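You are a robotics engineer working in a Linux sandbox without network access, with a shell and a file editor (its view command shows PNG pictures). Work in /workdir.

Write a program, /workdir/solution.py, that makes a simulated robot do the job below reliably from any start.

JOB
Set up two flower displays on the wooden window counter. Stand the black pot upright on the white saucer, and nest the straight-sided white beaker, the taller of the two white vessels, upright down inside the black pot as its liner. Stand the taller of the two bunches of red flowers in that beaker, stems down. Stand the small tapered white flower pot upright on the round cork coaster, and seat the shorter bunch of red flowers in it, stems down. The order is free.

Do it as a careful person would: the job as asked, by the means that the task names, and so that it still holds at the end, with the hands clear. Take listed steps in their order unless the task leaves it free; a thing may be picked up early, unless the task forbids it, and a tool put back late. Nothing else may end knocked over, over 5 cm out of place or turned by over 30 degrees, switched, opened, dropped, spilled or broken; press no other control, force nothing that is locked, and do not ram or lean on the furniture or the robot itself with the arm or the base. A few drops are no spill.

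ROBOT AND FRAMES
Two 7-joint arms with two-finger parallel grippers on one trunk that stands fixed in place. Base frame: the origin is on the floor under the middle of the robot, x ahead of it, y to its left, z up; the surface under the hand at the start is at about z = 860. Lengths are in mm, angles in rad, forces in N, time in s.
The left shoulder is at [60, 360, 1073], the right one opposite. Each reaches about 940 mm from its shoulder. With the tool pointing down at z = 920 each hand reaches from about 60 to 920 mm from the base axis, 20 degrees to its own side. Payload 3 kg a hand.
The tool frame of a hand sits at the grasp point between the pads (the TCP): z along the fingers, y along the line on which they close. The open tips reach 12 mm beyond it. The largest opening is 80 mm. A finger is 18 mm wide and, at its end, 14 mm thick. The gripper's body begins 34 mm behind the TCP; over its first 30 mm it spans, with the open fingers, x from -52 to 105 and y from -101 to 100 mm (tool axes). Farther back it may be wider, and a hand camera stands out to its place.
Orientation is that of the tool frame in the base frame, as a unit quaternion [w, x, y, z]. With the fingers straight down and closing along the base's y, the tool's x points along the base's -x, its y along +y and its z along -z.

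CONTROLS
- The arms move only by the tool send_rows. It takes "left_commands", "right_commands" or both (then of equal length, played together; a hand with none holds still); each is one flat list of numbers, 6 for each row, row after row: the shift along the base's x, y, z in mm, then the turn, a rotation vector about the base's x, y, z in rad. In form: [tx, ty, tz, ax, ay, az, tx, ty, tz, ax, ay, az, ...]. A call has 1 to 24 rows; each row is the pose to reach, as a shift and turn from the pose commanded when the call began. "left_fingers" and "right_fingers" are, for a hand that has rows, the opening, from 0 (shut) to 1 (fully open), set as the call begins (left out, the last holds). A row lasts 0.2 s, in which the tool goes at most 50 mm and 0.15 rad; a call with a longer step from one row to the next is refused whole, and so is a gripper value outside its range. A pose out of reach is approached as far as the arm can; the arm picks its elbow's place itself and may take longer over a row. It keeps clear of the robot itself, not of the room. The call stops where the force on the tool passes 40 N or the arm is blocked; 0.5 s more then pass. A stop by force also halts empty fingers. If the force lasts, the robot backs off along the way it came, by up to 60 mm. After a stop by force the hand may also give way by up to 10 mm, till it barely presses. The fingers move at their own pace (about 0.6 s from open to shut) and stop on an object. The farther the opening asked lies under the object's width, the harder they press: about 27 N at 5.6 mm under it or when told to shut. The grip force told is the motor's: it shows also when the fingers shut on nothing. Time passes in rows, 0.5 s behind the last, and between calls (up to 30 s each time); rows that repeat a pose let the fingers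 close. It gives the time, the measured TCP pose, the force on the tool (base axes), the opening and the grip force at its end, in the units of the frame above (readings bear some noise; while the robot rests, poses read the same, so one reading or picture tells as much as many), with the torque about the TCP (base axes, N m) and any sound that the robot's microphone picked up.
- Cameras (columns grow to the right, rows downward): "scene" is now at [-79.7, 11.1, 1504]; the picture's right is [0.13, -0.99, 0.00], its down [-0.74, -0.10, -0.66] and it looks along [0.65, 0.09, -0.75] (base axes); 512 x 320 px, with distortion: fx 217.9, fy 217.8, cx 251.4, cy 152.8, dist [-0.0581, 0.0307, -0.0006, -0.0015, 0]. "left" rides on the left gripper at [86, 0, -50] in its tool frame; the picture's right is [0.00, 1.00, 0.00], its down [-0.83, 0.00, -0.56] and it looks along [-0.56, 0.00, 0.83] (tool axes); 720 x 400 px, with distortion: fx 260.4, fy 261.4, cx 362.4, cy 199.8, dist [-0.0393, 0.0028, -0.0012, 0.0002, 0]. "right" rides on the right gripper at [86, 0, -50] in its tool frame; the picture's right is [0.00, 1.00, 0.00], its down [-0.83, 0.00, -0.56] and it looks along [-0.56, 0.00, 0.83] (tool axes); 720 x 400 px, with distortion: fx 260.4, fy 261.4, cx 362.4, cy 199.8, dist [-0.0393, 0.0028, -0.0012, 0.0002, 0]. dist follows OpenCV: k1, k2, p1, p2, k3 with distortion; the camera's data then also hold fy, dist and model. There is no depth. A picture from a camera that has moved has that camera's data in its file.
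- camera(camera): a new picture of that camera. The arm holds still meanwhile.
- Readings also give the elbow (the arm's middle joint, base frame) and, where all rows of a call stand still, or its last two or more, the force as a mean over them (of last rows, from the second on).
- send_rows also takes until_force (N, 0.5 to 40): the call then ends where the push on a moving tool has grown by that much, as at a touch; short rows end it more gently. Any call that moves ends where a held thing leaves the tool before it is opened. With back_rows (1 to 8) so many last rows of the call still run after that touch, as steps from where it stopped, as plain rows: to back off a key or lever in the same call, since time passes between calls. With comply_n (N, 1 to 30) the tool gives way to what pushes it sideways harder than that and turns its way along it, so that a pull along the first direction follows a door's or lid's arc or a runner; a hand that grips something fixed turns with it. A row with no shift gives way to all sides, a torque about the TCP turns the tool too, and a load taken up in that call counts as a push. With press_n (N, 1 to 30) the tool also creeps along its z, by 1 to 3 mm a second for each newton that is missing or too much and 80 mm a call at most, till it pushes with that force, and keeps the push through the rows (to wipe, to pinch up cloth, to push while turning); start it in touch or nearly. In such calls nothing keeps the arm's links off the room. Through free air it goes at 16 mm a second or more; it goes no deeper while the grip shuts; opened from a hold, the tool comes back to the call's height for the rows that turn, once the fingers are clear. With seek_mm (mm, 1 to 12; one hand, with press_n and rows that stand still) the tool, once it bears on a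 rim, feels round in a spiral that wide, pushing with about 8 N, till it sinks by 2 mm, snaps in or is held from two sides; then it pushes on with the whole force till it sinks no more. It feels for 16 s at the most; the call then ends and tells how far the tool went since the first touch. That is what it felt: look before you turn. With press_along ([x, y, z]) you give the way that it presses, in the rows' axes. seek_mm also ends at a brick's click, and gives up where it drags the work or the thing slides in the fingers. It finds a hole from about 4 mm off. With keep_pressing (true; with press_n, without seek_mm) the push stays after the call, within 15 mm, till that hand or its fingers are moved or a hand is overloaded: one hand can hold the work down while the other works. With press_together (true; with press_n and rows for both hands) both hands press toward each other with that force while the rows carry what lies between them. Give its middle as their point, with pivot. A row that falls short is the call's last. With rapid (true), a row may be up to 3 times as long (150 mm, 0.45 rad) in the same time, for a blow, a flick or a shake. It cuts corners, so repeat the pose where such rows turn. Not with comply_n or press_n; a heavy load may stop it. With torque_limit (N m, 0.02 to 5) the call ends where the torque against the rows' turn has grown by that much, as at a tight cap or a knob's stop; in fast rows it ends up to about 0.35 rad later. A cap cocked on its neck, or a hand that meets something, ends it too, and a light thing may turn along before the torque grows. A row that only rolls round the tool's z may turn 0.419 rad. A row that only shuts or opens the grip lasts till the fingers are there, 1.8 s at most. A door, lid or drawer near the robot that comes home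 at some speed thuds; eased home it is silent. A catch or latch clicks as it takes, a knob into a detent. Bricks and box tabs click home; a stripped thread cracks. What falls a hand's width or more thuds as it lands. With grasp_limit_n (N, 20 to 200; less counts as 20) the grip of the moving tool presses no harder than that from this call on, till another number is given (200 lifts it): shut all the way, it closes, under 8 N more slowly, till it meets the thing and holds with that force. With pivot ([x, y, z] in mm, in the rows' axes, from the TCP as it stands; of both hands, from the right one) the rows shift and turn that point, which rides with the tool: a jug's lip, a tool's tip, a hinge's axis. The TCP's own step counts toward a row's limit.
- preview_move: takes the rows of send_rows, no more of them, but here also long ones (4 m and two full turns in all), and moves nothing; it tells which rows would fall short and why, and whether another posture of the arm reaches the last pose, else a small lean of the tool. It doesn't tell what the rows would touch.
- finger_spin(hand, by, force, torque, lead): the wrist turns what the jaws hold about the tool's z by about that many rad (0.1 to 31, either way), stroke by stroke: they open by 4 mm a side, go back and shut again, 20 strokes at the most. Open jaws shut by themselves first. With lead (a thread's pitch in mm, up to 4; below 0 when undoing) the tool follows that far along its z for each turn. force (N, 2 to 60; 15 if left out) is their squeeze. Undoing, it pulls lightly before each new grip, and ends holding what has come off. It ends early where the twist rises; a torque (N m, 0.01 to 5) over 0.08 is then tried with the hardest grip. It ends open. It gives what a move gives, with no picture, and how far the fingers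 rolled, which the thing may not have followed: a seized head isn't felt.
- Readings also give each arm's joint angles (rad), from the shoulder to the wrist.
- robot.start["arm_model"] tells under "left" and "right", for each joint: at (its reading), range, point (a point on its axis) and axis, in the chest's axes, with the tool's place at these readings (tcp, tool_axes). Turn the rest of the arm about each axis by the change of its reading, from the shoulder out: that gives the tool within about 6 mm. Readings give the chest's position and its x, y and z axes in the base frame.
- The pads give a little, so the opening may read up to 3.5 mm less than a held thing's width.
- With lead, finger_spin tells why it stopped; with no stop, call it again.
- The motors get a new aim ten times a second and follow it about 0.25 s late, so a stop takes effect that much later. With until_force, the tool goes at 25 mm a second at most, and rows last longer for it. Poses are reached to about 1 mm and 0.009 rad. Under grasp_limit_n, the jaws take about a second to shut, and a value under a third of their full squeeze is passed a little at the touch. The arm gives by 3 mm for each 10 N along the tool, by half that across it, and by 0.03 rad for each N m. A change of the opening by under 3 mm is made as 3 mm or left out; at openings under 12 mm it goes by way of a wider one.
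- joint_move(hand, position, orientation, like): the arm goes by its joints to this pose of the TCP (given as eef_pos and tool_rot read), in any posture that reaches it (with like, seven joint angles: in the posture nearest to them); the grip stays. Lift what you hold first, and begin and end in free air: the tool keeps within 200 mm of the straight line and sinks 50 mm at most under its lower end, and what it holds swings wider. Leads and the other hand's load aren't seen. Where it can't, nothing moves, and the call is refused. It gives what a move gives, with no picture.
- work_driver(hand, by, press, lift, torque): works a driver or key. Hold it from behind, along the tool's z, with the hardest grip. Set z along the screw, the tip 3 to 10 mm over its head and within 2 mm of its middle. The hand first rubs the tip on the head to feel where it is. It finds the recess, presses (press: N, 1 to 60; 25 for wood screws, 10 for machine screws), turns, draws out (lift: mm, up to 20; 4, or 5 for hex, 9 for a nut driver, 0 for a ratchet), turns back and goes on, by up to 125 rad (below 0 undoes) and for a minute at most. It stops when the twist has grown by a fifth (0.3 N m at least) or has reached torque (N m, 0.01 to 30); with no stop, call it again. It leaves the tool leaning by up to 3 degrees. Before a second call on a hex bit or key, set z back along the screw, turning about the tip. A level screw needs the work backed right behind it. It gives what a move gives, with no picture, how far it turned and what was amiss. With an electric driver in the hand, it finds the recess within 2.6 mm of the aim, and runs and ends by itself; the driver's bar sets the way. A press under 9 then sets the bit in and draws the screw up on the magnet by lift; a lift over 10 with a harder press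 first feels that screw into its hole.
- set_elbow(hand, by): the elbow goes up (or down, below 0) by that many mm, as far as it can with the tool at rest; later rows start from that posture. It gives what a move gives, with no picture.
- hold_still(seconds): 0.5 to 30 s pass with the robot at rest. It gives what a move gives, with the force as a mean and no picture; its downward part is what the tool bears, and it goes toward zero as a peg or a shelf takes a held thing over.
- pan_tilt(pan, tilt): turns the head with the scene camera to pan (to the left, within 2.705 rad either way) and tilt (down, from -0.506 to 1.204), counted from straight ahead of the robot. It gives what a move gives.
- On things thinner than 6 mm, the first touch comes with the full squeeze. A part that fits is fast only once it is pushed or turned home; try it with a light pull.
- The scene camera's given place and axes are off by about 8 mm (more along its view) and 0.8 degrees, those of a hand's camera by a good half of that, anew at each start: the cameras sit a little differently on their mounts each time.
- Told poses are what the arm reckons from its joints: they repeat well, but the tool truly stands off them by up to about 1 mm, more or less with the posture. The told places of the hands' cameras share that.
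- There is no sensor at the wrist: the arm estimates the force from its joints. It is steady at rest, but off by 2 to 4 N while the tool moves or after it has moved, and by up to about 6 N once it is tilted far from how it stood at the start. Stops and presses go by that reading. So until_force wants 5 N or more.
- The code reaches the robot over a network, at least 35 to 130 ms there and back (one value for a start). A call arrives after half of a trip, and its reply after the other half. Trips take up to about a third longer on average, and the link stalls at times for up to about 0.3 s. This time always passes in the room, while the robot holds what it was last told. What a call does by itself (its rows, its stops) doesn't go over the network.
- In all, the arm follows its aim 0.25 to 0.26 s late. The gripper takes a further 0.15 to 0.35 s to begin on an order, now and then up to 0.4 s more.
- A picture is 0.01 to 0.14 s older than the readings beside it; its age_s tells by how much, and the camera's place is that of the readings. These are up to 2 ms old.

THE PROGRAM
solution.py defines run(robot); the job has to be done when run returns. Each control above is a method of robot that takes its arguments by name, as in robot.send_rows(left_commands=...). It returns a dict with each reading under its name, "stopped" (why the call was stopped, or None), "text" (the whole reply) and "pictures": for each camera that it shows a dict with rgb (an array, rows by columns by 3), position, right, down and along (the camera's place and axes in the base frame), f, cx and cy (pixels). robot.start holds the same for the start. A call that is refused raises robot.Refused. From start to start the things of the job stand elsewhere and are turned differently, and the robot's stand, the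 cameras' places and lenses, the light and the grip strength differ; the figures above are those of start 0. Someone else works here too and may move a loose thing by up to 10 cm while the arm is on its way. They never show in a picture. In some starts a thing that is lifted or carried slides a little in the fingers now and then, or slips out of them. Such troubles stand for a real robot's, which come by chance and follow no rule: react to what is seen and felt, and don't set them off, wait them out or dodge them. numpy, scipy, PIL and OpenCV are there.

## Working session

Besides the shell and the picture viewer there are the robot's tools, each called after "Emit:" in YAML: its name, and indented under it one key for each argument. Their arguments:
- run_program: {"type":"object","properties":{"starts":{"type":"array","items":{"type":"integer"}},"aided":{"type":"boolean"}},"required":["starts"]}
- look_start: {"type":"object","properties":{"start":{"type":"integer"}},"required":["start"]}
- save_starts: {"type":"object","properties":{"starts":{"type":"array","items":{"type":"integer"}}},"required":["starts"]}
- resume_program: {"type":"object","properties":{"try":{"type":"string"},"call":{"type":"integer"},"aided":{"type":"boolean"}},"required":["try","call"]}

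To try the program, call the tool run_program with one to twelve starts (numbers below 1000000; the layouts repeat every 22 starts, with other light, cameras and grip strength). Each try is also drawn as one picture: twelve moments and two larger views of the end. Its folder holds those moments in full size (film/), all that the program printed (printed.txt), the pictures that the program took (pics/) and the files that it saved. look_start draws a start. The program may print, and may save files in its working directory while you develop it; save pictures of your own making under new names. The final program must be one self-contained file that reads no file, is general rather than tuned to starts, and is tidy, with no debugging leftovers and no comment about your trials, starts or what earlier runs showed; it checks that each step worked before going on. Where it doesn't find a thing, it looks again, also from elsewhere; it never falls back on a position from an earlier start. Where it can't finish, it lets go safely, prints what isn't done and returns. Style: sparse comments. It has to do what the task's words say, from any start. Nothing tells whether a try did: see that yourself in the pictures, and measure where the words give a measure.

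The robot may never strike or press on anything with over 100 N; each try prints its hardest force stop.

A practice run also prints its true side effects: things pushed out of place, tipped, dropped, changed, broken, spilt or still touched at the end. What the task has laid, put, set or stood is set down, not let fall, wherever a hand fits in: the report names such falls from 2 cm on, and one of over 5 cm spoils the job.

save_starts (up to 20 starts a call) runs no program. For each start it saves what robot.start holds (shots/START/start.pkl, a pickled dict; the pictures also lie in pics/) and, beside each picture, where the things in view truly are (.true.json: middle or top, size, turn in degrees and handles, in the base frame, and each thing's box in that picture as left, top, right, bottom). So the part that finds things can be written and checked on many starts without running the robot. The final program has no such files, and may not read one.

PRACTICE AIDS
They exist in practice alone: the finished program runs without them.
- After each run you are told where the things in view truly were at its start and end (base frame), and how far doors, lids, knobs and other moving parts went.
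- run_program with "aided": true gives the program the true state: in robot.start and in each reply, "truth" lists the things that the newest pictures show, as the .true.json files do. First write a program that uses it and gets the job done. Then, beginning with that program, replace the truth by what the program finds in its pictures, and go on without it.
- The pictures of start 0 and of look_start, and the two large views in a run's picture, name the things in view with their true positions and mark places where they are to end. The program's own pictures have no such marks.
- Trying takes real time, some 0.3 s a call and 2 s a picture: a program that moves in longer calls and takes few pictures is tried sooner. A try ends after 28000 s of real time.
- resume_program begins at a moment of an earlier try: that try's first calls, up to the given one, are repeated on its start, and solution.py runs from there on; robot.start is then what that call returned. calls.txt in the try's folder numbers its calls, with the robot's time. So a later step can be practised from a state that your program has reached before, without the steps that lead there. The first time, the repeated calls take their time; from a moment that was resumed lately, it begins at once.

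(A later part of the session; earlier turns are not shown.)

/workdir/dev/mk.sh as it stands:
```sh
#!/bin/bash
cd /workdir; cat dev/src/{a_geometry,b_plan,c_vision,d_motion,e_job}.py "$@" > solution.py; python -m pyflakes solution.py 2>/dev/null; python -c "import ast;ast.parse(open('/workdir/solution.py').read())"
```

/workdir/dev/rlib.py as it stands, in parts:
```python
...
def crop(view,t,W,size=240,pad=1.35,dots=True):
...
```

```bash
cd /workdir && python - <<'E'
import glob,re,collections,numpy as np
res=collections.defaultdict(list)
for f in sorted(glob.glob('runs/*/log.txt')):
    n=int(f.split('/')[1][:3])
    if n<15: continue
    L=open(f).read().splitlines()
    for i,l in enumerate(L):
        m=re.match(r'\s+held (\w+ ?\w*) .*? (\d\.\d\d)\((\d\.\d)\) \[(\d+)\] ',l)
        if m: res[m[1]].append((float(m[2]),float(m[3]),f.split('/')[1]))
for k,v in res.items():
    v.sort(); print(k,len(v),v[:6], np.median([a[0] for a in v]))
E
ls runs | cut -c1-3 | uniq -c | tr '\n' ' '; cat dev/vlib.py | head -60; cat dev/t17.py | head -60
```

```text
small pot 71 [(0.53, 0.8, '022_start8'), (0.54, 0.6, '022_start5'), (0.55, 0.8, '021_start8'), (0.57, 0.7, '021_start9'), (0.58, 0.8, '028_start1009'), (0.67, 0.7, '021_start0')] 0.92
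black pot 44 [(0.56, 0.6, '021_start0'), (0.57, 0.6, '022_start0'), (0.59, 0.6, '022_start14'), (0.61, 0.6, '020_start14'), (0.64, 0.6, '022_start9'), (0.66, 0.7, '021_start12')] 0.8
beaker 47 [(0.67, 0.8, '022_start10'), (0.76, 0.7, '022_start10'), (0.79, 0.8, '022_start9'), (0.8, 0.8, '020_start41'), (0.84, 0.8, '021_start10'), (0.85, 0.8, '021_start7')] 0.99
short bunch 42 [(0.64, 0.7, '021_start10'), (0.66, 0.7, '022_start10'), (0.72, 0.7, '025_start131'), (0.76, 0.8, '028_start1011'), (0.79, 0.8, '020_start25'), (0.8, 0.9, '028_start1009')] 0.865
tall bunch 47 [(0.75, 0.4, '022_start12'), (0.8, 0.2, '021_start9'), (0.8, 0.4, '021_start17'), (0.81, 0.4, '021_start7'), (0.82, 0.3, '021_start1'), (0.82, 0.4, '021_start12')] 0.93
      1 003       1 004       1 005       1 006       1 007       1 008       1 009       1 010       1 011       1 012       6 013       8 014       1 015       1 016       6 017       1 018      12 019      12 020      12 021      12 022      12 023      12 024       1 025       1 026      12 027       3 028       1 029       1 030       1 031       1 032       1 033      12 034 import sys,pickle,time,json; sys.path.insert(0,'/workdir/dev')
import base
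for f in('a_geometry','b_plan','c_vision','d_motion'): exec(open(f'/workdir/dev/src/{f}.py').read())
NM={'pot':'black pot','small':'small pot','tall':'tall bunch','short':'short bunch'}
np.set_printoptions(precision=2,suppress=True,linewidth=170)
def draw(view,things,scale=2,crop=None):
    im=cv2.resize(view.picture['rgb'][:,:,::-1],None,fx=scale,fy=scale,interpolation=cv2.INTER_CUBIC)
    W=[t for t in things if t.pos is not None]
    for t in W:
        dm=view.depth_map([o for o in W if o is not t])
        for part,P,uv,n,sc,seen in view.outlines(t,t.pos[None],t.rot[None],dm,60):
            for p,s in zip(uv[0],seen[0]):
                if np.abs(p).max()<2000: cv2.circle(im,tuple(int(round(a)) for a in (p+.5)*scale-.5),1,(0,255,0) if s else (255,0,255),-1)
    return im
def setup(s):
    st=pickle.load(open(f'/workdir/shots/{s}/start.pkl','rb')); T={}
    for c in('scene','left','right'): T.update(base.things(json.load(open(f'/workdir/shots/{s}/pics/000_{c}.true.json'))['things']))
    T={NM.get(n,n):t for n,t in T.items()}
    th=make_things(); arms={h:Arm(st,h) for h in('left','right')}
    for n,t in T.items():
        o=th[n]; o.pos=np.array([*t['centre'][:2],860.]); o.rot=spin(2,np.radians(t['yaw']))
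    b=[a.balls(np.array(st[h+'_joint angles']),80) for h,a in arms.items()]
    balls=(np.concatenate([x[0][0] for x in b]),np.concatenate([x[1] for x in b]))
    cams={'scene':Camera(6,.012),'left':Camera(3.5,.007),'right':Camera(3.5,.007)}
    views=[View(cams[c],st['pictures'][c],balls) for c in cams]
    return st,T,th,arms,cams,views
from rlib import *
import re,collections
out=collections.defaultdict(list)
for d in sorted(glob.glob('/workdir/runs/02[02]_*/rec.pkl')):
    name=d.split('/')[-2]; R=Rec(name); R.eyes.slack=1.5
    for i in range(1,len(R)):
        h=R.rec[i]['held']
        if h and not R.rec[i-1]['held']:
            j=i-1; R.est(j)
            for n,c in R.cams.items(): c.error=R.rec[j]['cams'][n]
            out[h].append((*np.round(R.eyes.shows(R.T[h],[R.view(j,False)]),2).tolist(),name,j))
for k,v in out.items(): print(k,len(v),sorted(v)[:5])
```

```bash
cd /workdir && python - <<'E'
import cv2,numpy as np
d='runs/034_start1017/pics/'
for n,pts in [('063_left',[(370,220),(340,260),(410,260),(375,280),(690,150)]),('066_left',[(372,215),(335,260),(410,260),(375,280),(650,100),(270,220),(470,230)]),('127_left',[(370,220),(335,270),(405,270),(370,280)])]:
    im=cv2.imread(d+n+'.png')[:,:,::-1].astype(np.float32); L=np.log(cv2.GaussianBlur(im,(0,0),2)+8)
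    for x,y in pts:
        r,g,b=L[y,x]; print(n,(x,y),im[y,x],'rg %.2f gb %.2f g %.2f edge %.2f'%(r-g,g-b,g,(2*b-1.5*r)/.3))
E
cat dev/rlib.py
```

```text
063_left (370, 220) [126.  99.  79.] rg 0.22 gb 0.20 g 4.68 edge 5.39
063_left (340, 260) [133.  99.  78.] rg 0.27 gb 0.24 g 4.67 edge 4.82
063_left (410, 260) [145. 116.  95.] rg 0.21 gb 0.19 g 4.81 edge 5.67
063_left (375, 280) [142. 115.  93.] rg 0.20 gb 0.17 g 4.81 edge 5.84
063_left (690, 150) [211. 201. 189.] rg 0.05 gb 0.06 g 5.35 edge 8.28
066_left (372, 215) [152. 120.  99.] rg 0.21 gb 0.18 g 4.85 edge 5.82
066_left (335, 260) [138. 105.  85.] rg 0.25 gb 0.20 g 4.73 edge 5.28
066_left (410, 260) [155. 124. 103.] rg 0.21 gb 0.18 g 4.88 edge 5.87
066_left (375, 280) [147. 119. 100.] rg 0.20 gb 0.16 g 4.83 edge 5.94
066_left (650, 100) [222. 216. 210.] rg 0.03 gb 0.03 g 5.41 edge 8.66
066_left (270, 220) [200. 183. 178.] rg 0.09 gb 0.02 g 5.25 edge 8.16
066_left (470, 230) [160.  98.  56.] rg 0.47 gb 0.50 g 4.66 edge 2.09
127_left (370, 220) [175. 141. 119.] rg 0.20 gb 0.17 g 5.01 edge 6.25
127_left (335, 270) [174. 143. 120.] rg 0.19 gb 0.16 g 5.01 edge 6.32
127_left (405, 270) [153. 117.  90.] rg 0.26 gb 0.24 g 4.82 edge 5.15
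127_left (370, 280) [170. 138. 114.] rg 0.20 gb 0.17 g 4.98 edge 6.15
import sys,pickle,time,json,glob; sys.path.insert(0,'/workdir/dev')
import base
for f in('a_geometry','b_plan','c_vision','d_motion'): exec(open(f'/workdir/dev/src/{f}.py').read())
np.set_printoptions(precision=2,suppress=True,linewidth=190)
NM={'pot':'black pot','small':'small pot','tall':'tall bunch','short':'short bunch'}
def draw(view,things,scale=2,W=None,r=1):
    im=cv2.resize(view.picture['rgb'][:,:,::-1],None,fx=scale,fy=scale,interpolation=cv2.INTER_CUBIC)
    W=[t for t in (W or things) if t.pos is not None]
    for t in things:
        if t.pos is None: continue
        dm=view.depth_map([o for o in W if o is not t])
        for part,P,uv,n,sc,seen in view.outlines(t,t.pos[None],t.rot[None],dm,60):
            for p,s in zip(uv[0],seen[0]):
                if np.abs(p).max()<2000: cv2.circle(im,tuple(int(round(a)) for a in (p+.5)*scale-.5),r,(0,255,0) if s else (255,0,255),-1)
    return im
def crop(view,t,W,size=240,pad=1.35,dots=True):
    uv,_=view.project(t.pos+t.points(12)@t.rot.T); c=(uv.min(0)+uv.max(0))/2; h=np.ptp(uv,axis=0).max()*pad/2+3
    s=size/(2*h); M=np.array([[s,0,-(c[0]-h)*s],[0,s,-(c[1]-h)*s]])
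    im=cv2.warpAffine(view.picture['rgb'][:,:,::-1].copy(),M,(size,size),flags=cv2.INTER_CUBIC)
    if dots:
        dm=view.depth_map([o for o in W if o is not t and o.pos is not None])
        for part,P,uv,n,sc,seen in view.outlines(t,t.pos[None],t.rot[None],dm,60):
            for p,se in zip(uv[0],seen[0]):
                q=M@np.r_[p,1]; cv2.circle(im,(int(round(q[0])),int(round(q[1]))),1,(0,255,0) if se else (255,0,255),-1)
    return im
def sheet(ims,cols,out):
    ims=list(ims)
    while len(ims)%cols: ims.append(np.zeros_like(ims[0]))
    cv2.imwrite(out,np.vstack([np.hstack(ims[i:i+cols]) for i in range(0,len(ims),cols)]))
def label(im,s,y=12): cv2.putText(im,s,(2,y),0,.42,(0,0,0),3); cv2.putText(im,s,(2,y),0,.42,(0,255,255),1); return im
class Rec:
    def __init__(s,d):
        s.dir=sorted(glob.glob(f'/workdir/runs/{d}*'))[0]; s.rec=pickle.load(open(s.dir+'/rec.pkl','rb'))
        st=dict(s.rec[0]['state']); st['pictures']={r['name']:r['pic'] for r in s.rec[:3]}
        s.arms=[Arm(st,h) for h in('left','right')]; s.things=make_things(); s.T={t.name:t for t in s.things}
        s.cams={'scene':Camera(6,.01),'left':Camera(3,.006),'right':Camera(3,.006)}; s.views={}
        s.planner=Planner(s.arms,s.things); s.eyes=Eyes.__new__(Eyes); Eyes.__init__(s.eyes,None,s.planner); s.eyes.cameras=s.cams
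    def __len__(s): return len(s.rec)
    def view(s,i,keep=True):
        if i in s.views: s.views[i].aim(); return s.views[i]
        r=s.rec[i]; p=dict(r['pic']); p['rgb']=cv2.imdecode(p['rgb'],1)
        b=[a.balls(np.array(r['state'][a.side+'_joint angles']),r['state'][a.side+'_gripper_width']) for a in s.arms]
        v=View(s.cams[r['name']],p,(np.concatenate([x[0][0] for x in b]),np.concatenate([x[1] for x in b]))); v.index=i
        if keep: s.views[i]=v
        return v
    def truth(s,i):
        r=s.rec[i]
        for t in s.things:
            T=r['truth'].get(t.name)
            if T is None: t.pos=None; continue
            t.rot=spin(2,np.radians(T['yaw'])); t.tilt=T['tilt']
            if T['tilt']>2 and r['est'][t.name][0] is not None:
                e=r['est'][t.name][1][:,2]; t.rot=swing(Z,unit(unit(e*[1,1,0])*np.sin(np.radians(T['tilt']))+Z*np.cos(np.radians(T['tilt']))))@t.rot
            t.pos=np.array(T['centre'])-t.rot[:,2]*t.height/2
            if abs(t.pos[2]-TABLE)<1.1: t.pos[2]=TABLE
    def est(s,i):
        for t in s.things: t.pos,t.rot=s.rec[i]['est'][t.name]
    def calibrate(s,idx,reaches=(14,9,6,4,3,3)):
        s.truth(idx[-1]); V=[s.view(i) for i in idx]; K=[t for t in s.things if t.pos is not None]
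        fit({t:freedom((.3,.3,.05),(1e-3,1e-3,1e-3)) for t in K},V,K,reaches,list(s.cams.values()))
    def survey_len(s):
        return next((i for i,r in enumerate(s.rec) if i>6 and np.any(r['cams']['left']!=s.rec[i-1]['cams']['left']) and i>=11),len(s.rec))
    def err(s,t,i):
        if t.pos is None: return 'none'
        T=s.rec[i]['truth'][t.name]; x='%s lean %.0f/%.0f'%(t.middle-T['centre'],np.degrees(t.lean),T['tilt'])
        if not t.round and t.lean<.5: x+=' yaw %.0f'%((np.degrees(np.arctan2(t.rot[1,0],t.rot[0,0]))-T['yaw']+90)%180-90)
        return x
```

```bash
cd /workdir && dev/mk.sh dev/spy.py && echo built
```

```text
built
```

Emit:
run_program:
  starts: [1017]
  aided: true

```text
start 1017: the program ran to its end; ended at 334 s after 233 calls; force stops 0; side effects: none; picture: runs/035_start1017/film.png
truly, at the start (base frame, mm): flower pot middle [349.0, 220.0, 903.0], turned -106.0 degrees; saucer middle [576.0, 123.0, 870.0], turned -111.0 degrees; beaker middle [681.0, 267.0, 895.0], turned -98.0 degrees; bunch of flowers middle [916.0, -210.0, 945.0], turned -8.0 degrees; shelf cup top [681.0, 267.0, 864.0], turned -98.0 degrees; flower pot middle [521.0, -47.0, 888.0], turned -172.0 degrees; coaster middle [351.0, -175.0, 863.0], turned 2.0 degrees; bunch of flowers middle [764.0, -42.0, 910.0], turned 0.0 degrees; flowers red pot top [521.0, -47.0, 865.0], turned -172.0 degrees
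truly, at the end (base frame, mm): flower pot middle [580.0, 122.0, 909.0], turned -125.0 degrees; saucer middle [576.0, 123.0, 870.0], turned -111.0 degrees; beaker middle [579.0, 122.0, 906.0], turned -113.0 degrees; flowers yellow pot top [580.0, 122.0, 871.0], turned -125.0 degrees; bunch of flowers middle [583.0, 120.0, 960.0], turned 78.0 degrees; shelf cup top [579.0, 122.0, 875.0], turned -113.0 degrees; flower pot middle [349.0, -172.0, 894.0], turned 173.0 degrees; coaster middle [351.0, -175.0, 863.0], turned 2.0 degrees; bunch of flowers middle [350.0, -172.0, 920.0], turned -44.0 degrees; flowers red pot top [349.0, -172.0, 871.0], turned 173.0 degrees
```

```bash
cd /workdir && dev/mk.sh && cmp solution.py dev/solution_034.py && cut -c1-200 runs/035_start1017/log.txt | head -70
```

```text
find_all 4 views 3s 
     saucer      [-0.2  1.1 -0. ] lean 0/0 0.99(2.9) 
     coaster     [-0.6  3.6 -0.2] lean 0/0 1.00(1.1) 
     small pot   [ 0.1  2.9 -0.4] lean 0/0 0.85(3.0) 
     black pot   [ 2.2  3.7 -0.5] lean 0/0 0.97(0.8) 
     beaker      [-0.9 -0.9  0.3] lean 0/0 0.97(2.9) 
     short bunch [-0.9  1.9 -1.5] lean 0/0 yaw -2 0.93(2.0) 
     tall bunch  [-4.9  2.1 -1. ] lean 0/0 yaw -5 0.91(2.3) 
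     [array([-0.2, -7. ,  2.1, -0.2, -0.1,  0.4]), array([-4. ,  2.9, -1.2,  0.1, -0.2, -0.6]), array([ 3.8, -5.2,  1.7,  0.2, -0.1,  0. ])]
find_all 12 views 10s 
     saucer      [ 0.5 -0.  -0. ] lean 0/0 1.00(10.9) 
     coaster     [ 1.6  0.6 -0.3] lean 0/0 0.99(6.3) 
     small pot   [ 1.2 -0.  -0.3] lean 0/0 0.90(11.0) 
     black pot   [ 0.5 -0.2 -0.5] lean 0/0 0.81(5.3) 
     beaker      [ 0.5 -0.7  0.3] lean 0/0 0.99(10.5) 
     short bunch [ 1.   0.7 -1.5] lean 0/0 yaw -1 0.96(7.5) 
     tall bunch  [-1.   0.5 -1. ] lean 0/0 yaw -6 0.89(6.4) 
     [array([ 3.6, -4.6,  1.5,  0. , -0.2,  0.1]), array([-4. ,  4.3, -3.4,  0.1,  0.1, -0.6]), array([-1.7, -1.1,  1. ,  0.3,  0.1, -0. ])]
PLAN small pot -> coaster left cost 0.3 lean 0 2s clock 55.9
    !search small pot kept [ 0.1  0.8 -0.3] lean 0/0 2025 0s [12]
    locate small pot True [ 0.1  0.8 -0.3] lean 0/0 0.51(1.0) [12]
    !search small pot kept [ 0.1  0.9 -0.3] lean 0/0 2025 0s [13]
    locate small pot True [ 0.1  0.9 -0.3] lean 0/0 0.52(1.0) [13]
    held small pot [-1.9  2.2  8. ] lean 1/0 0.53(0.8) [15] inhand [-1.1 -0.3 11.6]
    taken w 51.5 [-1.9  2.2  8. ] lean 1/0 inhand [-1.1 -0.3 11.6]
    locate coaster True [ 0.6  0.1 -0.3] lean 0/0 1.00(1.6) [16, 17]
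    held small pot [ 1.7 -1.2  2.2] lean 2/1 0.53(1.0) 1.00(0.5) [16, 17] inhand [-0.8  0.  11.9]
    locate coaster True [ 0.7  0.2 -0.3] lean 0/0 1.00(1.6) [18, 19]
    held small pot [ 2.8 -1.5  2.9] lean 1/2 0.51(0.9) 1.00(0.5) [18, 19] inhand [-0.6 -0.2 12.5]
    lowered True above 3.0 [ 2.3 -1.4  2.6] lean 1/2
    locate small pot True [ 0.4 -0.  -0.4] lean 0/0 0.79(2.0) [20, 21]
PLAN black pot -> saucer right cost 0.2 lean 8 1s clock 106.4
    locate black pot True [ 1.7  0.7 -0.5] lean 0/0 0.67(0.6) [22]
    locate black pot True [ 2.   0.4 -0.5] lean 0/0 0.68(0.6) [23]
Looking again: the black pot isn't in the hand
   !!MOVED black pot [364.0, 200.0, 922.0] [348.0, 218.0, 903.0] tilt 0 send_rows 125.3
    locate saucer True [-1.7  2.5 -0. ] lean 0/0 0.98(1.4) [25, 26, 27]
    locate coaster True [-0.2  1.5 -0.3] lean 0/0 0.90(1.1) [25, 26, 27]
    locate small pot True [ 1.1 -0.3 -0.4] lean 0/0 0.90(1.6) [25, 26, 27]
    locate black pot True [-0.3  0.7 -0.5] lean 0/0 0.79(1.8) [25, 26, 27]
    locate beaker True [-0.9  2.1  0.3] lean 0/0 0.95(1.4) [25, 26, 27]
    locate short bunch None [ 1.   0.7 -1.5] lean 0/0 yaw -1 0.57(0.1) [25, 26, 27]
    locate tall bunch None [-1.   0.5 -1. ] lean 0/0 yaw -6 0.00(0.0) [25, 26, 27]
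  reviewed 19s
PLAN black pot -> saucer right cost 0.2 lean 8 1s clock 138.7
    locate black pot True [-0.8 -0.2 -0.5] lean 0/0 0.67(0.6) [28]
    locate black pot True [-0.3 -0.  -0.5] lean 0/0 0.70(0.6) [29]
    held black pot [ 0.6 -1.1  1.1] lean 0/1 0.86(0.6) [31] inhand [ 2.5 41.4 30.3]
    taken w 4.3 [ 0.6 -1.1  1.1] lean 0/1 inhand [ 2.5 41.4 30.3]
    locate saucer True [1.4 0.9 0. ] lean 0/0 0.91(1.5) [32, 33]
    held black pot [-0.2  1.6 -0.2] lean 1/1 0.79(0.6) 0.60(0.8) [32, 33] inhand [ 3.  41.3 29.6]
    locate saucer True [1.3 0.6 0. ] lean 0/0 0.91(1.5) [34, 35]
    held black pot [-0.5  1.3  0.3] lean 1/1 0.79(0.6) 0.61(0.8) [34, 35] inhand [ 2.7 41.9 30.2]
    lowered True above 0.6 [-0.9  1.9  0. ] lean 1/0
    locate black pot True [ 0.9  0.6 -0.5] lean 0/0 0.68(1.5) [36, 37]
PLAN beaker -> black pot left cost 0.0 lean 0 1s clock 175.7
    locate beaker True [-0.   0.9  0.3] lean 0/0 0.97(1.0) [38]
    locate beaker True [-0.2  0.7  0.3] lean 0/0 0.98(1.0) [39]
    held beaker [ 0.2  1.4 -1. ] lean 1/1 0.98(0.8) [41] inhand [-0.5 -1.  30.8]
    taken w 18.7 [ 0.2  1.4 -1. ] lean 1/1 inhand [-0.5 -1.  30.8]
    locate black pot True [ 0.9 -0.  -0.5] lean 0/0 0.69(1.1) [42, 43]
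    held beaker [ 0.8  0.9 -0.3] lean 1/1 0.99(0.7) 0.91(0.9) [42, 43] inhand [-0.3 -0.7 30.3]
    locate black pot True [ 0.8  0.  -0.5] lean 0/0 0.70(1.1) [44, 45]
    held beaker [ 0.8  0.8 -0.7] lean 1/1 0.99(0.7) 0.91(0.9) [44, 45] inhand [-0.3 -0.5 30.2]
    lowered True above -0.1 [ 0.8  1.1 -0.8] lean 1/1
    locate beaker True [0.3 0.8 0.3] lean 0/0 0.78(1.2) [46, 47]
PLAN short bunch -> small pot left cost 0.5 lean 14 1s clock 227.6
    locate short bunch True [ 1.4  0.6 -1.5] lean 0/0 yaw 1 0.97(0.6) [48]
    locate short bunch True [ 1.3  0.7 -1.5] lean 0/0 yaw 2 0.97(0.6) [49]
    held short bunch [-0.2  0.2 -0.1] lean 1/0 yaw 1 0.85(0.7) [51] inhand [ 5.8  0.1 17.6]
```

Emit:
run_program:
  starts: [1024,1025,1026,1027,1028,1029,1030,1031,1032,1033,23457,91234]

```text
start 1024: the program ran to its end; ended at 322 s after 231 calls; force stops 0; side effects: none; picture: runs/036_start1024/film.png
truly, at the start (base frame, mm): flower pot middle [726.0, 120.0, 903.0], turned -112.0 degrees; saucer middle [773.0, -215.0, 870.0], turned -165.0 degrees; beaker middle [751.0, -5.0, 895.0], turned -45.0 degrees; flowers yellow pot top [726.0, 120.0, 865.0], turned -112.0 degrees; bunch of flowers middle [957.0, -235.0, 945.0], turned 109.0 degrees; shelf cup top [751.0, -5.0, 864.0], turned -45.0 degrees; flower pot middle [750.0, -399.0, 888.0], turned -90.0 degrees; coaster middle [471.0, -142.0, 863.0], turned 54.0 degrees; bunch of flowers middle [855.0, 103.0, 910.0], turned -159.0 degrees; flowers red pot top [750.0, -399.0, 865.0], turned -90.0 degrees
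truly, at the end (base frame, mm): flower pot middle [775.0, -215.0, 909.0], turned -129.0 degrees; saucer middle [773.0, -215.0, 870.0], turned -165.0 degrees; beaker middle [773.0, -215.0, 906.0], turned -60.0 degrees; bunch of flowers middle [771.0, -213.0, 960.0], turned 35.0 degrees; flower pot middle [470.0, -142.0, 894.0], turned -44.0 degrees; coaster middle [471.0, -142.0, 863.0], turned 54.0 degrees; bunch of flowers middle [469.0, -143.0, 920.0], turned -165.0 degrees; flowers red pot top [470.0, -142.0, 871.0], turned -44.0 degrees
Both flower displays are set up.

start 1025: the program ran to its end; ended at 300 s after 211 calls; force stops 0; side effects: none; picture: runs/036_start1025/film.png
truly, at the start (base frame, mm): flower pot middle [449.0, 83.0, 903.0], turned -5.0 degrees; saucer middle [599.0, -198.0, 870.0], turned -159.0 degrees; beaker middle [635.0, -32.0, 895.0], turned 19.0 degrees; flowers yellow pot top [449.0, 83.0, 865.0], turned -5.0 degrees; bunch of flowers middle [938.0, -119.0, 945.0], turned -26.0 degrees; shelf cup top [635.0, -32.0, 864.0], turned 19.0 degrees; flower pot middle [360.0, -391.0, 888.0], turned -145.0 degrees; coaster middle [346.0, -79.0, 863.0], turned 178.0 degrees; bunch of flowers middle [777.0, -138.0, 910.0], turned 113.0 degrees; flowers red pot top [360.0, -391.0, 865.0], turned -145.0 degrees
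truly, at the end (base frame, mm): flower pot middle [601.0, -198.0, 909.0], turned -32.0 degrees; saucer middle [599.0, -198.0, 870.0], turned -159.0 degrees; beaker middle [602.0, -197.0, 906.0], turned 2.0 degrees; bunch of flowers middle [609.0, -190.0, 962.0], turned -10.0 degrees; flower pot middle [346.0, -77.0, 894.0], turned -145.0 degrees; coaster middle [346.0, -79.0, 863.0], turned 178.0 degrees; bunch of flowers middle [346.0, -78.0, 920.0], turned 96.0 degrees; flowers red pot top [346.0, -77.0, 871.0], turned -145.0 degrees
Both flower displays are set up.

start 1026: the program ran to its end; ended at 270 s after 200 calls; force stops 0; side effects: none; picture: runs/036_start1026/film.png
truly, at the start (base frame, mm): flower pot middle [410.0, 164.0, 903.0], turned 58.0 degrees; saucer middle [556.0, -72.0, 870.0], turned -167.0 degrees; beaker middle [718.0, 229.0, 895.0], turned 11.0 degrees; flowers yellow pot top [410.0, 164.0, 865.0], turned 58.0 degrees; bunch of flowers middle [849.0, -92.0, 945.0], turned -12.0 degrees; shelf cup top [718.0, 229.0, 864.0], turned 11.0 degrees; flower pot middle [692.0, -111.0, 888.0], turned -88.0 degrees; coaster middle [401.0, -50.0, 863.0], turned -90.0 degrees; bunch of flowers middle [833.0, 33.0, 910.0], turned 78.0 degrees; flowers red pot top [692.0, -111.0, 865.0], turned -88.0 degrees
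truly, at the end (base frame, mm): flower pot middle [557.0, -71.0, 909.0], turned 63.0 degrees; saucer middle [556.0, -72.0, 870.0], turned -167.0 degrees; beaker middle [557.0, -71.0, 906.0], turned -18.0 degrees; bunch of flowers middle [561.0, -70.0, 960.0], turned -87.0 degrees; flower pot middle [402.0, -53.0, 894.0], turned -57.0 degrees; coaster middle [401.0, -50.0, 863.0], turned -90.0 degrees; bunch of flowers middle [402.0, -54.0, 920.0], turned 16.0 degrees; flowers red pot top [402.0, -53.0, 871.0], turned -57.0 degrees
Both flower displays are set up.

start 1027: the program ran to its end; ended at 335 s after 238 calls; force stops 0; side effects: none; picture: runs/036_start1027/film.png
truly, at the start (base frame, mm): flower pot middle [433.0, 237.0, 903.0], turned 61.0 degrees; saucer middle [747.0, -148.0, 870.0], turned -130.0 degrees; beaker middle [643.0, 253.0, 895.0], turned -180.0 degrees; flowers yellow pot top [433.0, 237.0, 865.0], turned 61.0 degrees; bunch of flowers middle [938.0, -119.0, 945.0], turned 50.0 degrees; shelf cup top [643.0, 253.0, 864.0], turned -180.0 degrees; flower pot middle [540.0, -49.0, 888.0], turned -53.0 degrees; coaster middle [400.0, -134.0, 863.0], turned 43.0 degrees; bunch of flowers middle [873.0, 145.0, 910.0], turned -128.0 degrees; flowers red pot top [540.0, -49.0, 865.0], turned -53.0 degrees
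truly, at the end (base frame, mm): flower pot middle [749.0, -149.0, 909.0], turned 14.0 degrees; saucer middle [747.0, -148.0, 870.0], turned -130.0 degrees; beaker middle [749.0, -150.0, 906.0], turned 151.0 degrees; bunch of flowers middle [750.0, -159.0, 962.0], turned 146.0 degrees; flower pot middle [400.0, -134.0, 894.0], turned -53.0 degrees; coaster middle [400.0, -134.0, 863.0], turned 43.0 degrees; bunch of flowers middle [399.0, -135.0, 920.0], turned 152.0 degrees; flowers red pot top [400.0, -134.0, 871.0], turned -53.0 degrees
Both flower displays are set up.

start 1028: the program ran to its end; ended at 279 s after 200 calls; force stops 0; side effects: none; picture: runs/036_start1028/film.png
truly, at the start (base frame, mm): flower pot middle [369.0, 72.0, 903.0], turned 109.0 degrees; saucer middle [593.0, -404.0, 870.0], turned -118.0 degrees; beaker middle [673.0, 71.0, 895.0], turned 50.0 degrees; flowers yellow pot top [369.0, 72.0, 865.0], turned 109.0 degrees; bunch of flowers middle [933.0, -299.0, 945.0], turned -148.0 degrees; shelf cup top [673.0, 71.0, 864.0], turned 50.0 degrees; flower pot middle [440.0, -410.0, 888.0], turned 75.0 degrees; coaster middle [447.0, -191.0, 863.0], turned 0.0 degrees; bunch of flowers middle [843.0, -2.0, 910.0], turned -15.0 degrees; flowers red pot top [440.0, -410.0, 865.0], turned 75.0 degrees
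truly, at the end (base frame, mm): flower pot middle [594.0, -406.0, 909.0], turned 5.0 degrees; saucer middle [593.0, -404.0, 870.0], turned -118.0 degrees; beaker middle [593.0, -406.0, 906.0], turned 22.0 degrees; flowers yellow pot top [594.0, -406.0, 871.0], turned 5.0 degrees; bunch of flowers middle [592.0, -401.0, 960.0], turned 135.0 degrees; shelf cup top [593.0, -406.0, 875.0], turned 22.0 degrees; flower pot middle [445.0, -190.0, 894.0], turned 75.0 degrees; coaster middle [447.0, -191.0, 863.0], turned 0.0 degrees; bunch of flowers middle [445.0, -191.0, 920.0], turned -54.0 degrees; flowers red pot top [445.0, -190.0, 871.0], turned 75.0 degrees
Both flower displays are set up.

start 1029: the program ran to its end; ended at 357 s after 250 calls; force stops 0; side effects: none; picture: runs/036_start1029/film.png
truly, at the start (base frame, mm): flower pot middle [468.0, 21.0, 903.0], turned 10.0 degrees; saucer middle [729.0, -191.0, 870.0], turned -87.0 degrees; beaker middle [906.0, 72.0, 895.0], turned 103.0 degrees; flowers yellow pot top [468.0, 21.0, 865.0], turned 10.0 degrees; bunch of flowers middle [898.0, -247.0, 945.0], turned 127.0 degrees; shelf cup top [906.0, 72.0, 864.0], turned 103.0 degrees; flower pot middle [597.0, -247.0, 888.0], turned -4.0 degrees; coaster middle [419.0, -217.0, 863.0], turned 74.0 degrees; bunch of flowers middle [891.0, 166.0, 910.0], turned 14.0 degrees; flowers red pot top [597.0, -247.0, 865.0], turned -4.0 degrees
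truly, at the end (base frame, mm): flower pot middle [728.0, -191.0, 909.0], turned -32.0 degrees; saucer middle [729.0, -191.0, 870.0], turned -87.0 degrees; beaker middle [728.0, -193.0, 906.0], turned 69.0 degrees; bunch of flowers middle [731.0, -190.0, 960.0], turned -176.0 degrees; flower pot middle [417.0, -219.0, 894.0], turned -13.0 degrees; coaster middle [419.0, -217.0, 863.0], turned 74.0 degrees; bunch of flowers middle [417.0, -221.0, 920.0], turned -42.0 degrees; flowers red pot top [417.0, -219.0, 871.0], turned -13.0 degrees
Looking again: the small pot isn't between the fingers
Both flower displays are set up.

start 1030: the program ran to its end; ended at 373 s after 239 calls; force stops 0; side effects: none; picture: runs/036_start1030/film.png
truly, at the start (base frame, mm): flower pot middle [607.0, -118.0, 903.0], turned -102.0 degrees; saucer middle [901.0, -151.0, 870.0], turned -158.0 degrees; beaker middle [647.0, 101.0, 895.0], turned -141.0 degrees; bunch of flowers middle [880.0, -317.0, 945.0], turned -168.0 degrees; shelf cup top [647.0, 101.0, 864.0], turned -141.0 degrees; flower pot middle [735.0, -257.0, 888.0], turned -56.0 degrees; coaster middle [460.0, -189.0, 863.0], turned 15.0 degrees; bunch of flowers middle [900.0, 81.0, 910.0], turned -131.0 degrees; flowers red pot top [735.0, -257.0, 865.0], turned -56.0 degrees
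truly, at the end (base frame, mm): flower pot middle [902.0, -153.0, 909.0], turned -147.0 degrees; saucer middle [901.0, -151.0, 870.0], turned -158.0 degrees; beaker middle [903.0, -153.0, 906.0], turned -21.0 degrees; bunch of flowers middle [908.0, -145.0, 962.0], turned -149.0 degrees; flower pot middle [461.0, -189.0, 894.0], turned -42.0 degrees; coaster middle [460.0, -189.0, 863.0], turned 15.0 degrees; bunch of flowers middle [460.0, -189.0, 920.0], turned 149.0 degrees; flowers red pot top [461.0, -189.0, 871.0], turned -42.0 degrees
Both flower displays are set up.

start 1031: the program ran to its end; ended at 304 s after 209 calls; force stops 0; side effects: none; picture: runs/036_start1031/film.png
truly, at the start (base frame, mm): flower pot middle [506.0, -257.0, 903.0], turned 63.0 degrees; saucer middle [699.0, -341.0, 870.0], turned 107.0 degrees; beaker middle [630.0, -107.0, 895.0], turned 47.0 degrees; bunch of flowers middle [850.0, -461.0, 945.0], turned -90.0 degrees; shelf cup top [630.0, -107.0, 864.0], turned 47.0 degrees; flower pot middle [650.0, -540.0, 888.0], turned -90.0 degrees; coaster middle [364.0, -181.0, 863.0], turned -7.0 degrees; bunch of flowers middle [929.0, -274.0, 910.0], turned 104.0 degrees; flowers red pot top [650.0, -540.0, 865.0], turned -90.0 degrees
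truly, at the end (base frame, mm): flower pot middle [698.0, -342.0, 909.0], turned 57.0 degrees; saucer middle [699.0, -341.0, 870.0], turned 107.0 degrees; beaker middle [697.0, -346.0, 906.0], turned 23.0 degrees; bunch of flowers middle [699.0, -339.0, 962.0], turned -63.0 degrees; flower pot middle [365.0, -181.0, 894.0], turned -45.0 degrees; coaster middle [364.0, -181.0, 863.0], turned -7.0 degrees; bunch of flowers middle [367.0, -180.0, 920.0], turned 56.0 degrees; flowers red pot top [365.0, -181.0, 871.0], turned -45.0 degrees
Both flower displays are set up.

start 1032: the program ran to its end; ended at 299 s after 204 calls; force stops 0; side effects: none; picture: runs/036_start1032/film.png
truly, at the start (base frame, mm): flower pot middle [465.0, -36.0, 903.0], turned -159.0 degrees; saucer middle [546.0, -200.0, 870.0], turned -90.0 degrees; beaker middle [754.0, -144.0, 895.0], turned 178.0 degrees; flowers yellow pot top [465.0, -36.0, 865.0], turned -159.0 degrees; bunch of flowers middle [987.0, -302.0, 945.0], turned 114.0 degrees; shelf cup top [754.0, -144.0, 864.0], turned 178.0 degrees; flower pot middle [781.0, -387.0, 888.0], turned -176.0 degrees; coaster middle [378.0, -314.0, 863.0], turned 103.0 degrees; bunch of flowers middle [775.0, 81.0, 910.0], turned 17.0 degrees; flowers red pot top [781.0, -387.0, 865.0], turned -176.0 degrees
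truly, at the end (base frame, mm): flower pot middle [547.0, -199.0, 909.0], turned -180.0 degrees; saucer middle [546.0, -200.0, 870.0], turned -90.0 degrees; beaker middle [545.0, -199.0, 906.0], turned 172.0 degrees; bunch of flowers middle [546.0, -196.0, 960.0], turned -151.0 degrees; flower pot middle [376.0, -312.0, 894.0], turned -42.0 degrees; coaster middle [378.0, -314.0, 863.0], turned 103.0 degrees; bunch of flowers middle [377.0, -313.0, 920.0], turned -29.0 degrees; flowers red pot top [376.0, -312.0, 871.0], turned -42.0 degrees
Both flower displays are set up.

start 1033: the program ran to its end; ended at 298 s after 208 calls; force stops 0; side effects: none; picture: runs/036_start1033/film.png
truly, at the start (base frame, mm): flower pot middle [511.0, 73.0, 903.0], turned -150.0 degrees; saucer middle [733.0, -184.0, 870.0], turned 78.0 degrees; beaker middle [662.0, 178.0, 895.0], turned -36.0 degrees; flowers yellow pot top [511.0, 73.0, 865.0], turned -150.0 degrees; bunch of flowers middle [970.0, -205.0, 945.0], turned -161.0 degrees; shelf cup top [662.0, 178.0, 864.0], turned -36.0 degrees; flower pot middle [714.0, -313.0, 888.0], turned -89.0 degrees; coaster middle [550.0, -250.0, 863.0], turned 177.0 degrees; bunch of flowers middle [838.0, 72.0, 910.0], turned -92.0 degrees; flowers red pot top [714.0, -313.0, 865.0], turned -89.0 degrees
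truly, at the end (base frame, mm): flower pot middle [735.0, -185.0, 909.0], turned 180.0 degrees; saucer middle [733.0, -184.0, 870.0], turned 78.0 degrees; beaker middle [735.0, -181.0, 906.0], turned -65.0 degrees; bunch of flowers middle [736.0, -189.0, 962.0], turned 81.0 degrees; flower pot middle [550.0, -250.0, 894.0], turned -73.0 degrees; coaster middle [550.0, -250.0, 863.0], turned 177.0 degrees; bunch of flowers middle [550.0, -251.0, 920.0], turned -133.0 degrees; flowers red pot top [550.0, -250.0, 871.0], turned -73.0 degrees
Both flower displays are set up.

start 23457: the program ran to its end; ended at 305 s after 206 calls; force stops 0; side effects: none; picture: runs/036_start23457/film.png
truly, at the start (base frame, mm): flower pot middle [349.0, 220.0, 903.0], turned -106.0 degrees; saucer middle [576.0, 123.0, 870.0], turned -111.0 degrees; beaker middle [681.0, 267.0, 895.0], turned -98.0 degrees; flowers yellow pot top [349.0, 220.0, 865.0], turned -106.0 degrees; bunch of flowers middle [916.0, -210.0, 945.0], turned -8.0 degrees; shelf cup top [681.0, 267.0, 864.0], turned -98.0 degrees; flower pot middle [521.0, -47.0, 888.0], turned -172.0 degrees; coaster middle [351.0, -175.0, 863.0], turned 2.0 degrees; bunch of flowers middle [764.0, -42.0, 910.0], turned 0.0 degrees; flowers red pot top [521.0, -47.0, 865.0], turned -172.0 degrees
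truly, at the end (base frame, mm): flower pot middle [580.0, 123.0, 909.0], turned -129.0 degrees; saucer middle [576.0, 123.0, 870.0], turned -111.0 degrees; beaker middle [580.0, 122.0, 906.0], turned -115.0 degrees; flowers yellow pot top [580.0, 123.0, 871.0], turned -129.0 degrees; bunch of flowers middle [583.0, 119.0, 960.0], turned 75.0 degrees; shelf cup top [580.0, 122.0, 875.0], turned -115.0 degrees; flower pot middle [352.0, -176.0, 894.0], turned 173.0 degrees; coaster middle [351.0, -175.0, 863.0], turned 2.0 degrees; bunch of flowers middle [354.0, -175.0, 920.0], turned -43.0 degrees; flowers red pot top [352.0, -176.0, 871.0], turned 173.0 degrees
Both flower displays are set up.

start 91234: the program ran to its end; ended at 271 s after 192 calls; force stops 0; side effects: none; picture: runs/036_start91234/film.png
truly, at the start (base frame, mm): flower pot middle [352.0, 159.0, 903.0], turned 95.0 degrees; saucer middle [591.0, 107.0, 870.0], turned 174.0 degrees; beaker middle [486.0, 244.0, 895.0], turned 43.0 degrees; bunch of flowers middle [771.0, -39.0, 945.0], turned -83.0 degrees; shelf cup top [486.0, 244.0, 864.0], turned 43.0 degrees; flower pot middle [565.0, -200.0, 888.0], turned -159.0 degrees; coaster middle [391.0, -186.0, 863.0], turned 170.0 degrees; bunch of flowers middle [781.0, 252.0, 910.0], turned 145.0 degrees; flowers red pot top [565.0, -200.0, 865.0], turned -159.0 degrees
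truly, at the end (base frame, mm): flower pot middle [592.0, 108.0, 909.0], turned 140.0 degrees; saucer middle [591.0, 107.0, 870.0], turned 174.0 degrees; beaker middle [592.0, 107.0, 906.0], turned 28.0 degrees; flowers yellow pot top [592.0, 108.0, 871.0], turned 140.0 degrees; bunch of flowers middle [591.0, 103.0, 960.0], turned -75.0 degrees; shelf cup top [592.0, 107.0, 875.0], turned 28.0 degrees; flower pot middle [391.0, -186.0, 894.0], turned -145.0 degrees; coaster middle [391.0, -186.0, 863.0], turned 170.0 degrees; bunch of flowers middle [390.0, -187.0, 920.0], turned 97.0 degrees; flowers red pot top [391.0, -186.0, 871.0], turned -145.0 degrees
Both flower displays are set up.
```

```bash
cd /workdir && python - <<'E'
from PIL import Image, ImageDraw
import glob
ds=sorted(glob.glob('runs/036_*'))
im=Image.new('RGB',(4*420,3*400))
for i,d in enumerate(ds):
    f=sorted(glob.glob(d+'/film/*'))[-1]
    a=Image.open(f); w,h=a.size
    if i==0: print(f,a.size,sorted(glob.glob(d+'/film/*')))
    a=a.crop((int(w*.25),int(h*.12),int(w*.8),int(h*.85))).resize((420,400),Image.LANCZOS)
    ImageDraw.Draw(a).text((4,4),d[-9:],fill='yellow')
    im.paste(a,((i%4)*420,(i//4)*400))
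im.save('dev/ends036.png')
E
ls runs/036_start1029/pics | grep png | tr '\n' ' '; echo; ls runs/034_start1014/pics | grep png | tr '\n' ' '; sed -n 40,62p runs/034_start1014/calls.txt
```

```text
runs/036_start1024/film/11_322s.png (640, 400) ['runs/036_start1024/film/00_0s.png', 'runs/036_start1024/film/01_6s.png', 'runs/036_start1024/film/02_30s.png', 'runs/036_start1024/film/03_46s.png', 'runs/036_start1024/film/04_83s.png', 'runs/036_start1024/film/05_101s.png', 'runs/036_start1024/film/06_128s.png', 'runs/036_start1024/film/07_151s.png', 'runs/036_start1024/film/08_193s.png', 'runs/036_start1024/film/09_230s.png', 'runs/036_start1024/film/10_284s.png', 'runs/036_start1024/film/11_322s.png']
000_left.png 000_right.png 000_scene.png 001_scene.png 002_left.png 003_right.png 006_scene.png 010_left.png 013_left.png 017_left.png 022_left.png 029_right.png 031_right.png 033_right.png 037_right.png 045_right.png 047_right.png 050_right.png 054_right.png 058_right.png 059_scene.png 064_right.png 066_right.png 069_right.png 072_right.png 077_right.png 078_left.png 080_right.png 081_left.png 089_right.png 090_left.png 098_left.png 100_left.png 102_left.png 106_left.png 112_left.png 113_right.png 115_left.png 116_right.png 123_left.png 124_right.png 135_right.png 137_right.png 139_right.png 143_right.png 149_right.png 150_left.png 153_right.png 154_left.png 161_right.png 162_left.png 173_right.png 175_right.png 177_right.png 181_right.png 186_right.png 187_left.png 189_right.png 190_left.png 197_right.png 198_left.png 204_left.png 206_left.png 208_left.png 212_left.png 218_left.png 219_right.png 221_left.png 222_right.png 230_left.png 231_right.png 241_left.png 243_left.png 245_left.png 249_left.png 257_left.png 258_right.png 260_left.png 261_right.png 269_left.png 270_right.png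 277_right.png 281_right.png 282_scene.png 
000_left.png 000_right.png 000_scene.png 001_scene.png 002_left.png 003_right.png 006_scene.png 010_left.png 014_left.png 017_left.png 024_left.png 033_right.png 036_right.png 041_right.png 048_right.png 053_right.png 055_right.png 058_right.png 064_right.png 068_right.png 069_scene.png 074_right.png 076_right.png 079_right.png 082_right.png 089_right.png 090_left.png 092_right.png 093_left.png 100_right.png 101_left.png 109_right.png 111_right.png 113_right.png 117_right.png 125_right.png 126_left.png 128_right.png 129_left.png 136_right.png 137_left.png 143_right.png 145_right.png 147_right.png 151_right.png 159_right.png 160_left.png 162_right.png 163_left.png 171_right.png 172_left.png 180_left.png 182_left.png 185_left.png 188_left.png 194_left.png 195_right.png 197_left.png 198_right.png 205_left.png 206_right.png 216_right.png 218_right.png 220_right.png 223_right.png 230_right.png 231_left.png 233_right.png 234_left.png 243_right.png 244_left.png 250_right.png 255_right.png 256_scene.png 40 64.4 s send_rows
41 65.9 s joint_move
42 67.5 s joint_move
43 67.6 s camera
44 68.5 s send_rows
45 68.7 s camera
46 73.1 s send_rows
47 73.3 s camera
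48 75.1 s send_rows
49 76.5 s send_rows
50 80.4 s send_rows
51 81.8 s joint_move
52 82.0 s camera
53 83.8 s joint_move
54 85.5 s joint_move
55 85.6 s camera
56 85.8 s camera
57 88.5 s send_rows
58 90.4 s joint_move
59 92.3 s joint_move
60 92.5 s camera
61 93.3 s send_rows
62 93.5 s camera
```

View /workdir/dev/ends036.png

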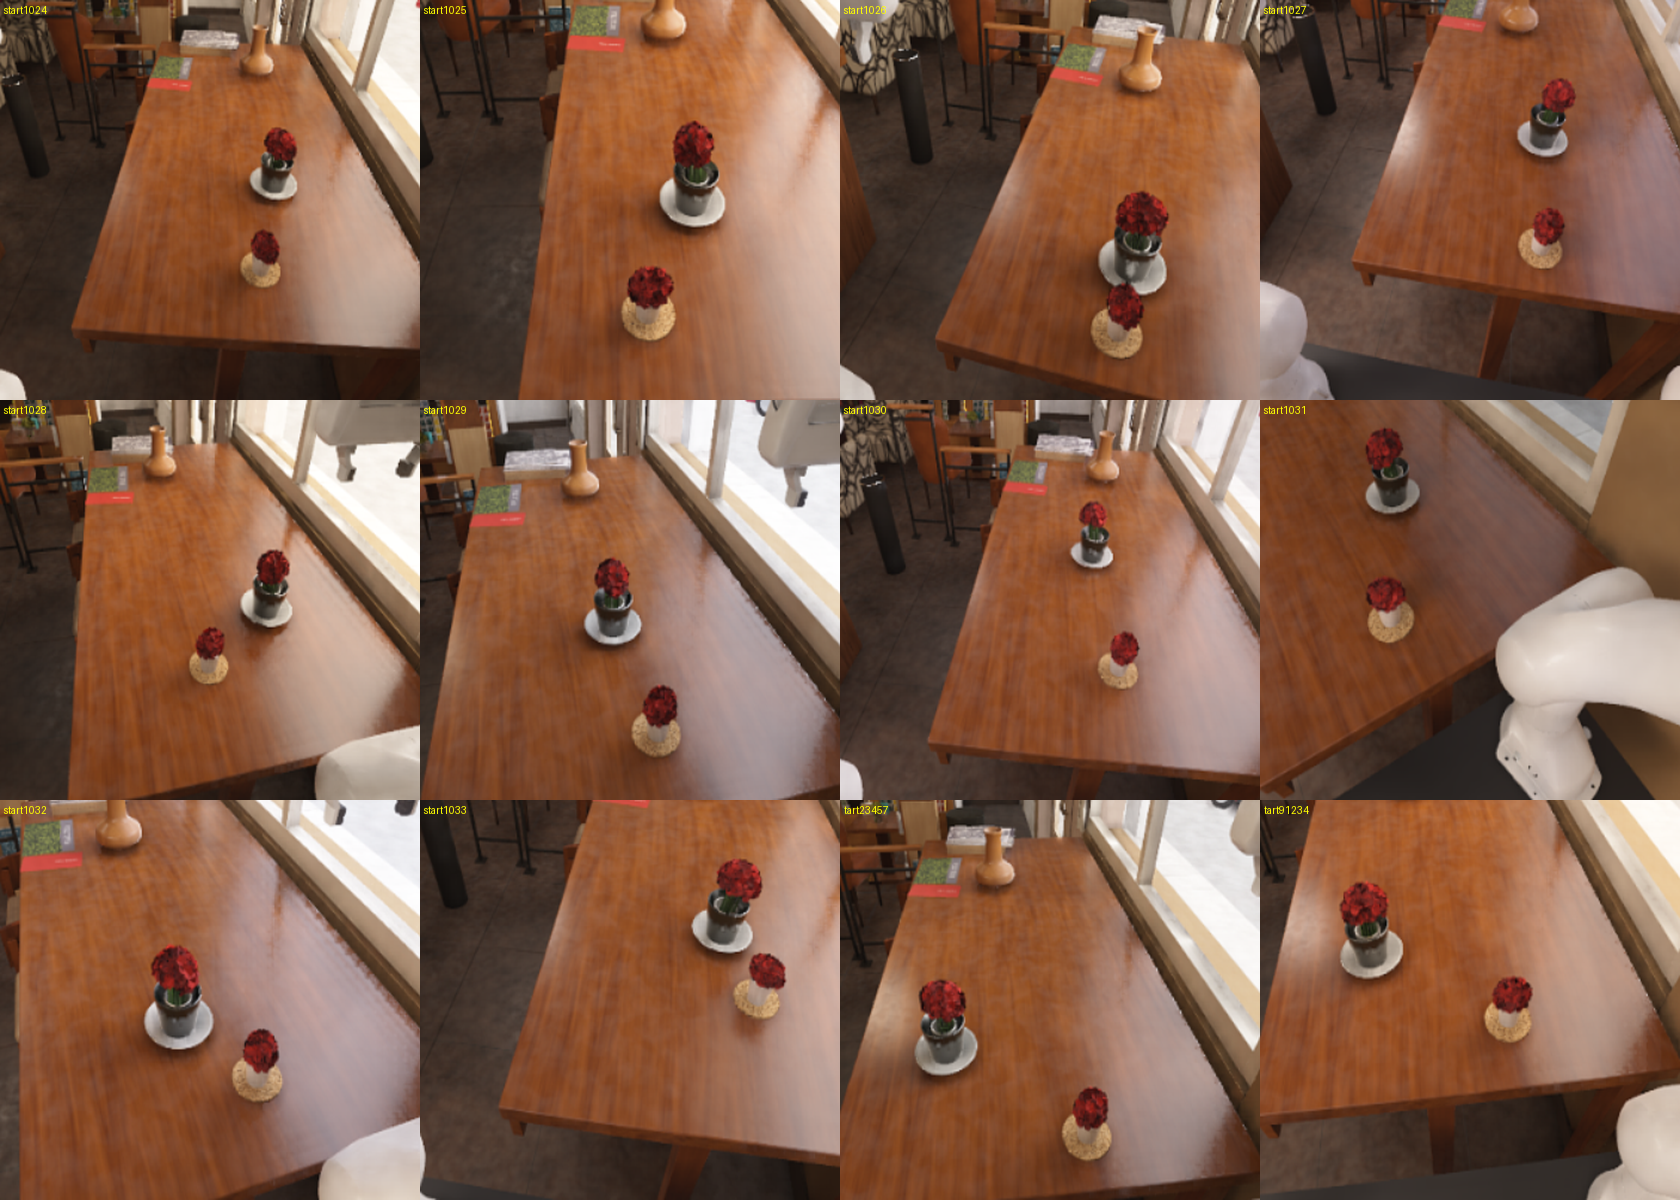

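```bash
cd /workdir && python - <<'E'
from PIL import Image, ImageDraw
names=['034_start1014/pics/055_right','034_start1014/pics/058_right','034_start1014/pics/064_right','036_start1029/pics/047_right','036_start1029/pics/050_right','036_start1029/pics/054_right']
im=Image.new('RGB',(1440,1200))
for i,n in enumerate(names):
    a=Image.open('runs/'+n+'.png').convert('RGB'); ImageDraw.Draw(a).text((4,4),n,fill='yellow')
    im.paste(a,((i//3)*720,(i%3)*400))
im.save('dev/retries.png')
E
cmp solution.py runs/036_start1024/solution.py && cmp solution.py runs/034_start1012/solution.py && echo same; grep -n "open(\|import \|truth\|pickle" solution.py; awk 'length>120' solution.py | wc -l
```

```text
same
7:from dataclasses import dataclass, replace
8:from itertools import product
10:import cv2
11:import numpy as np
12:from scipy.linalg import block_diag
13:from scipy.spatial import Delaunay
14:from scipy.spatial.transform import Rotation
0
```

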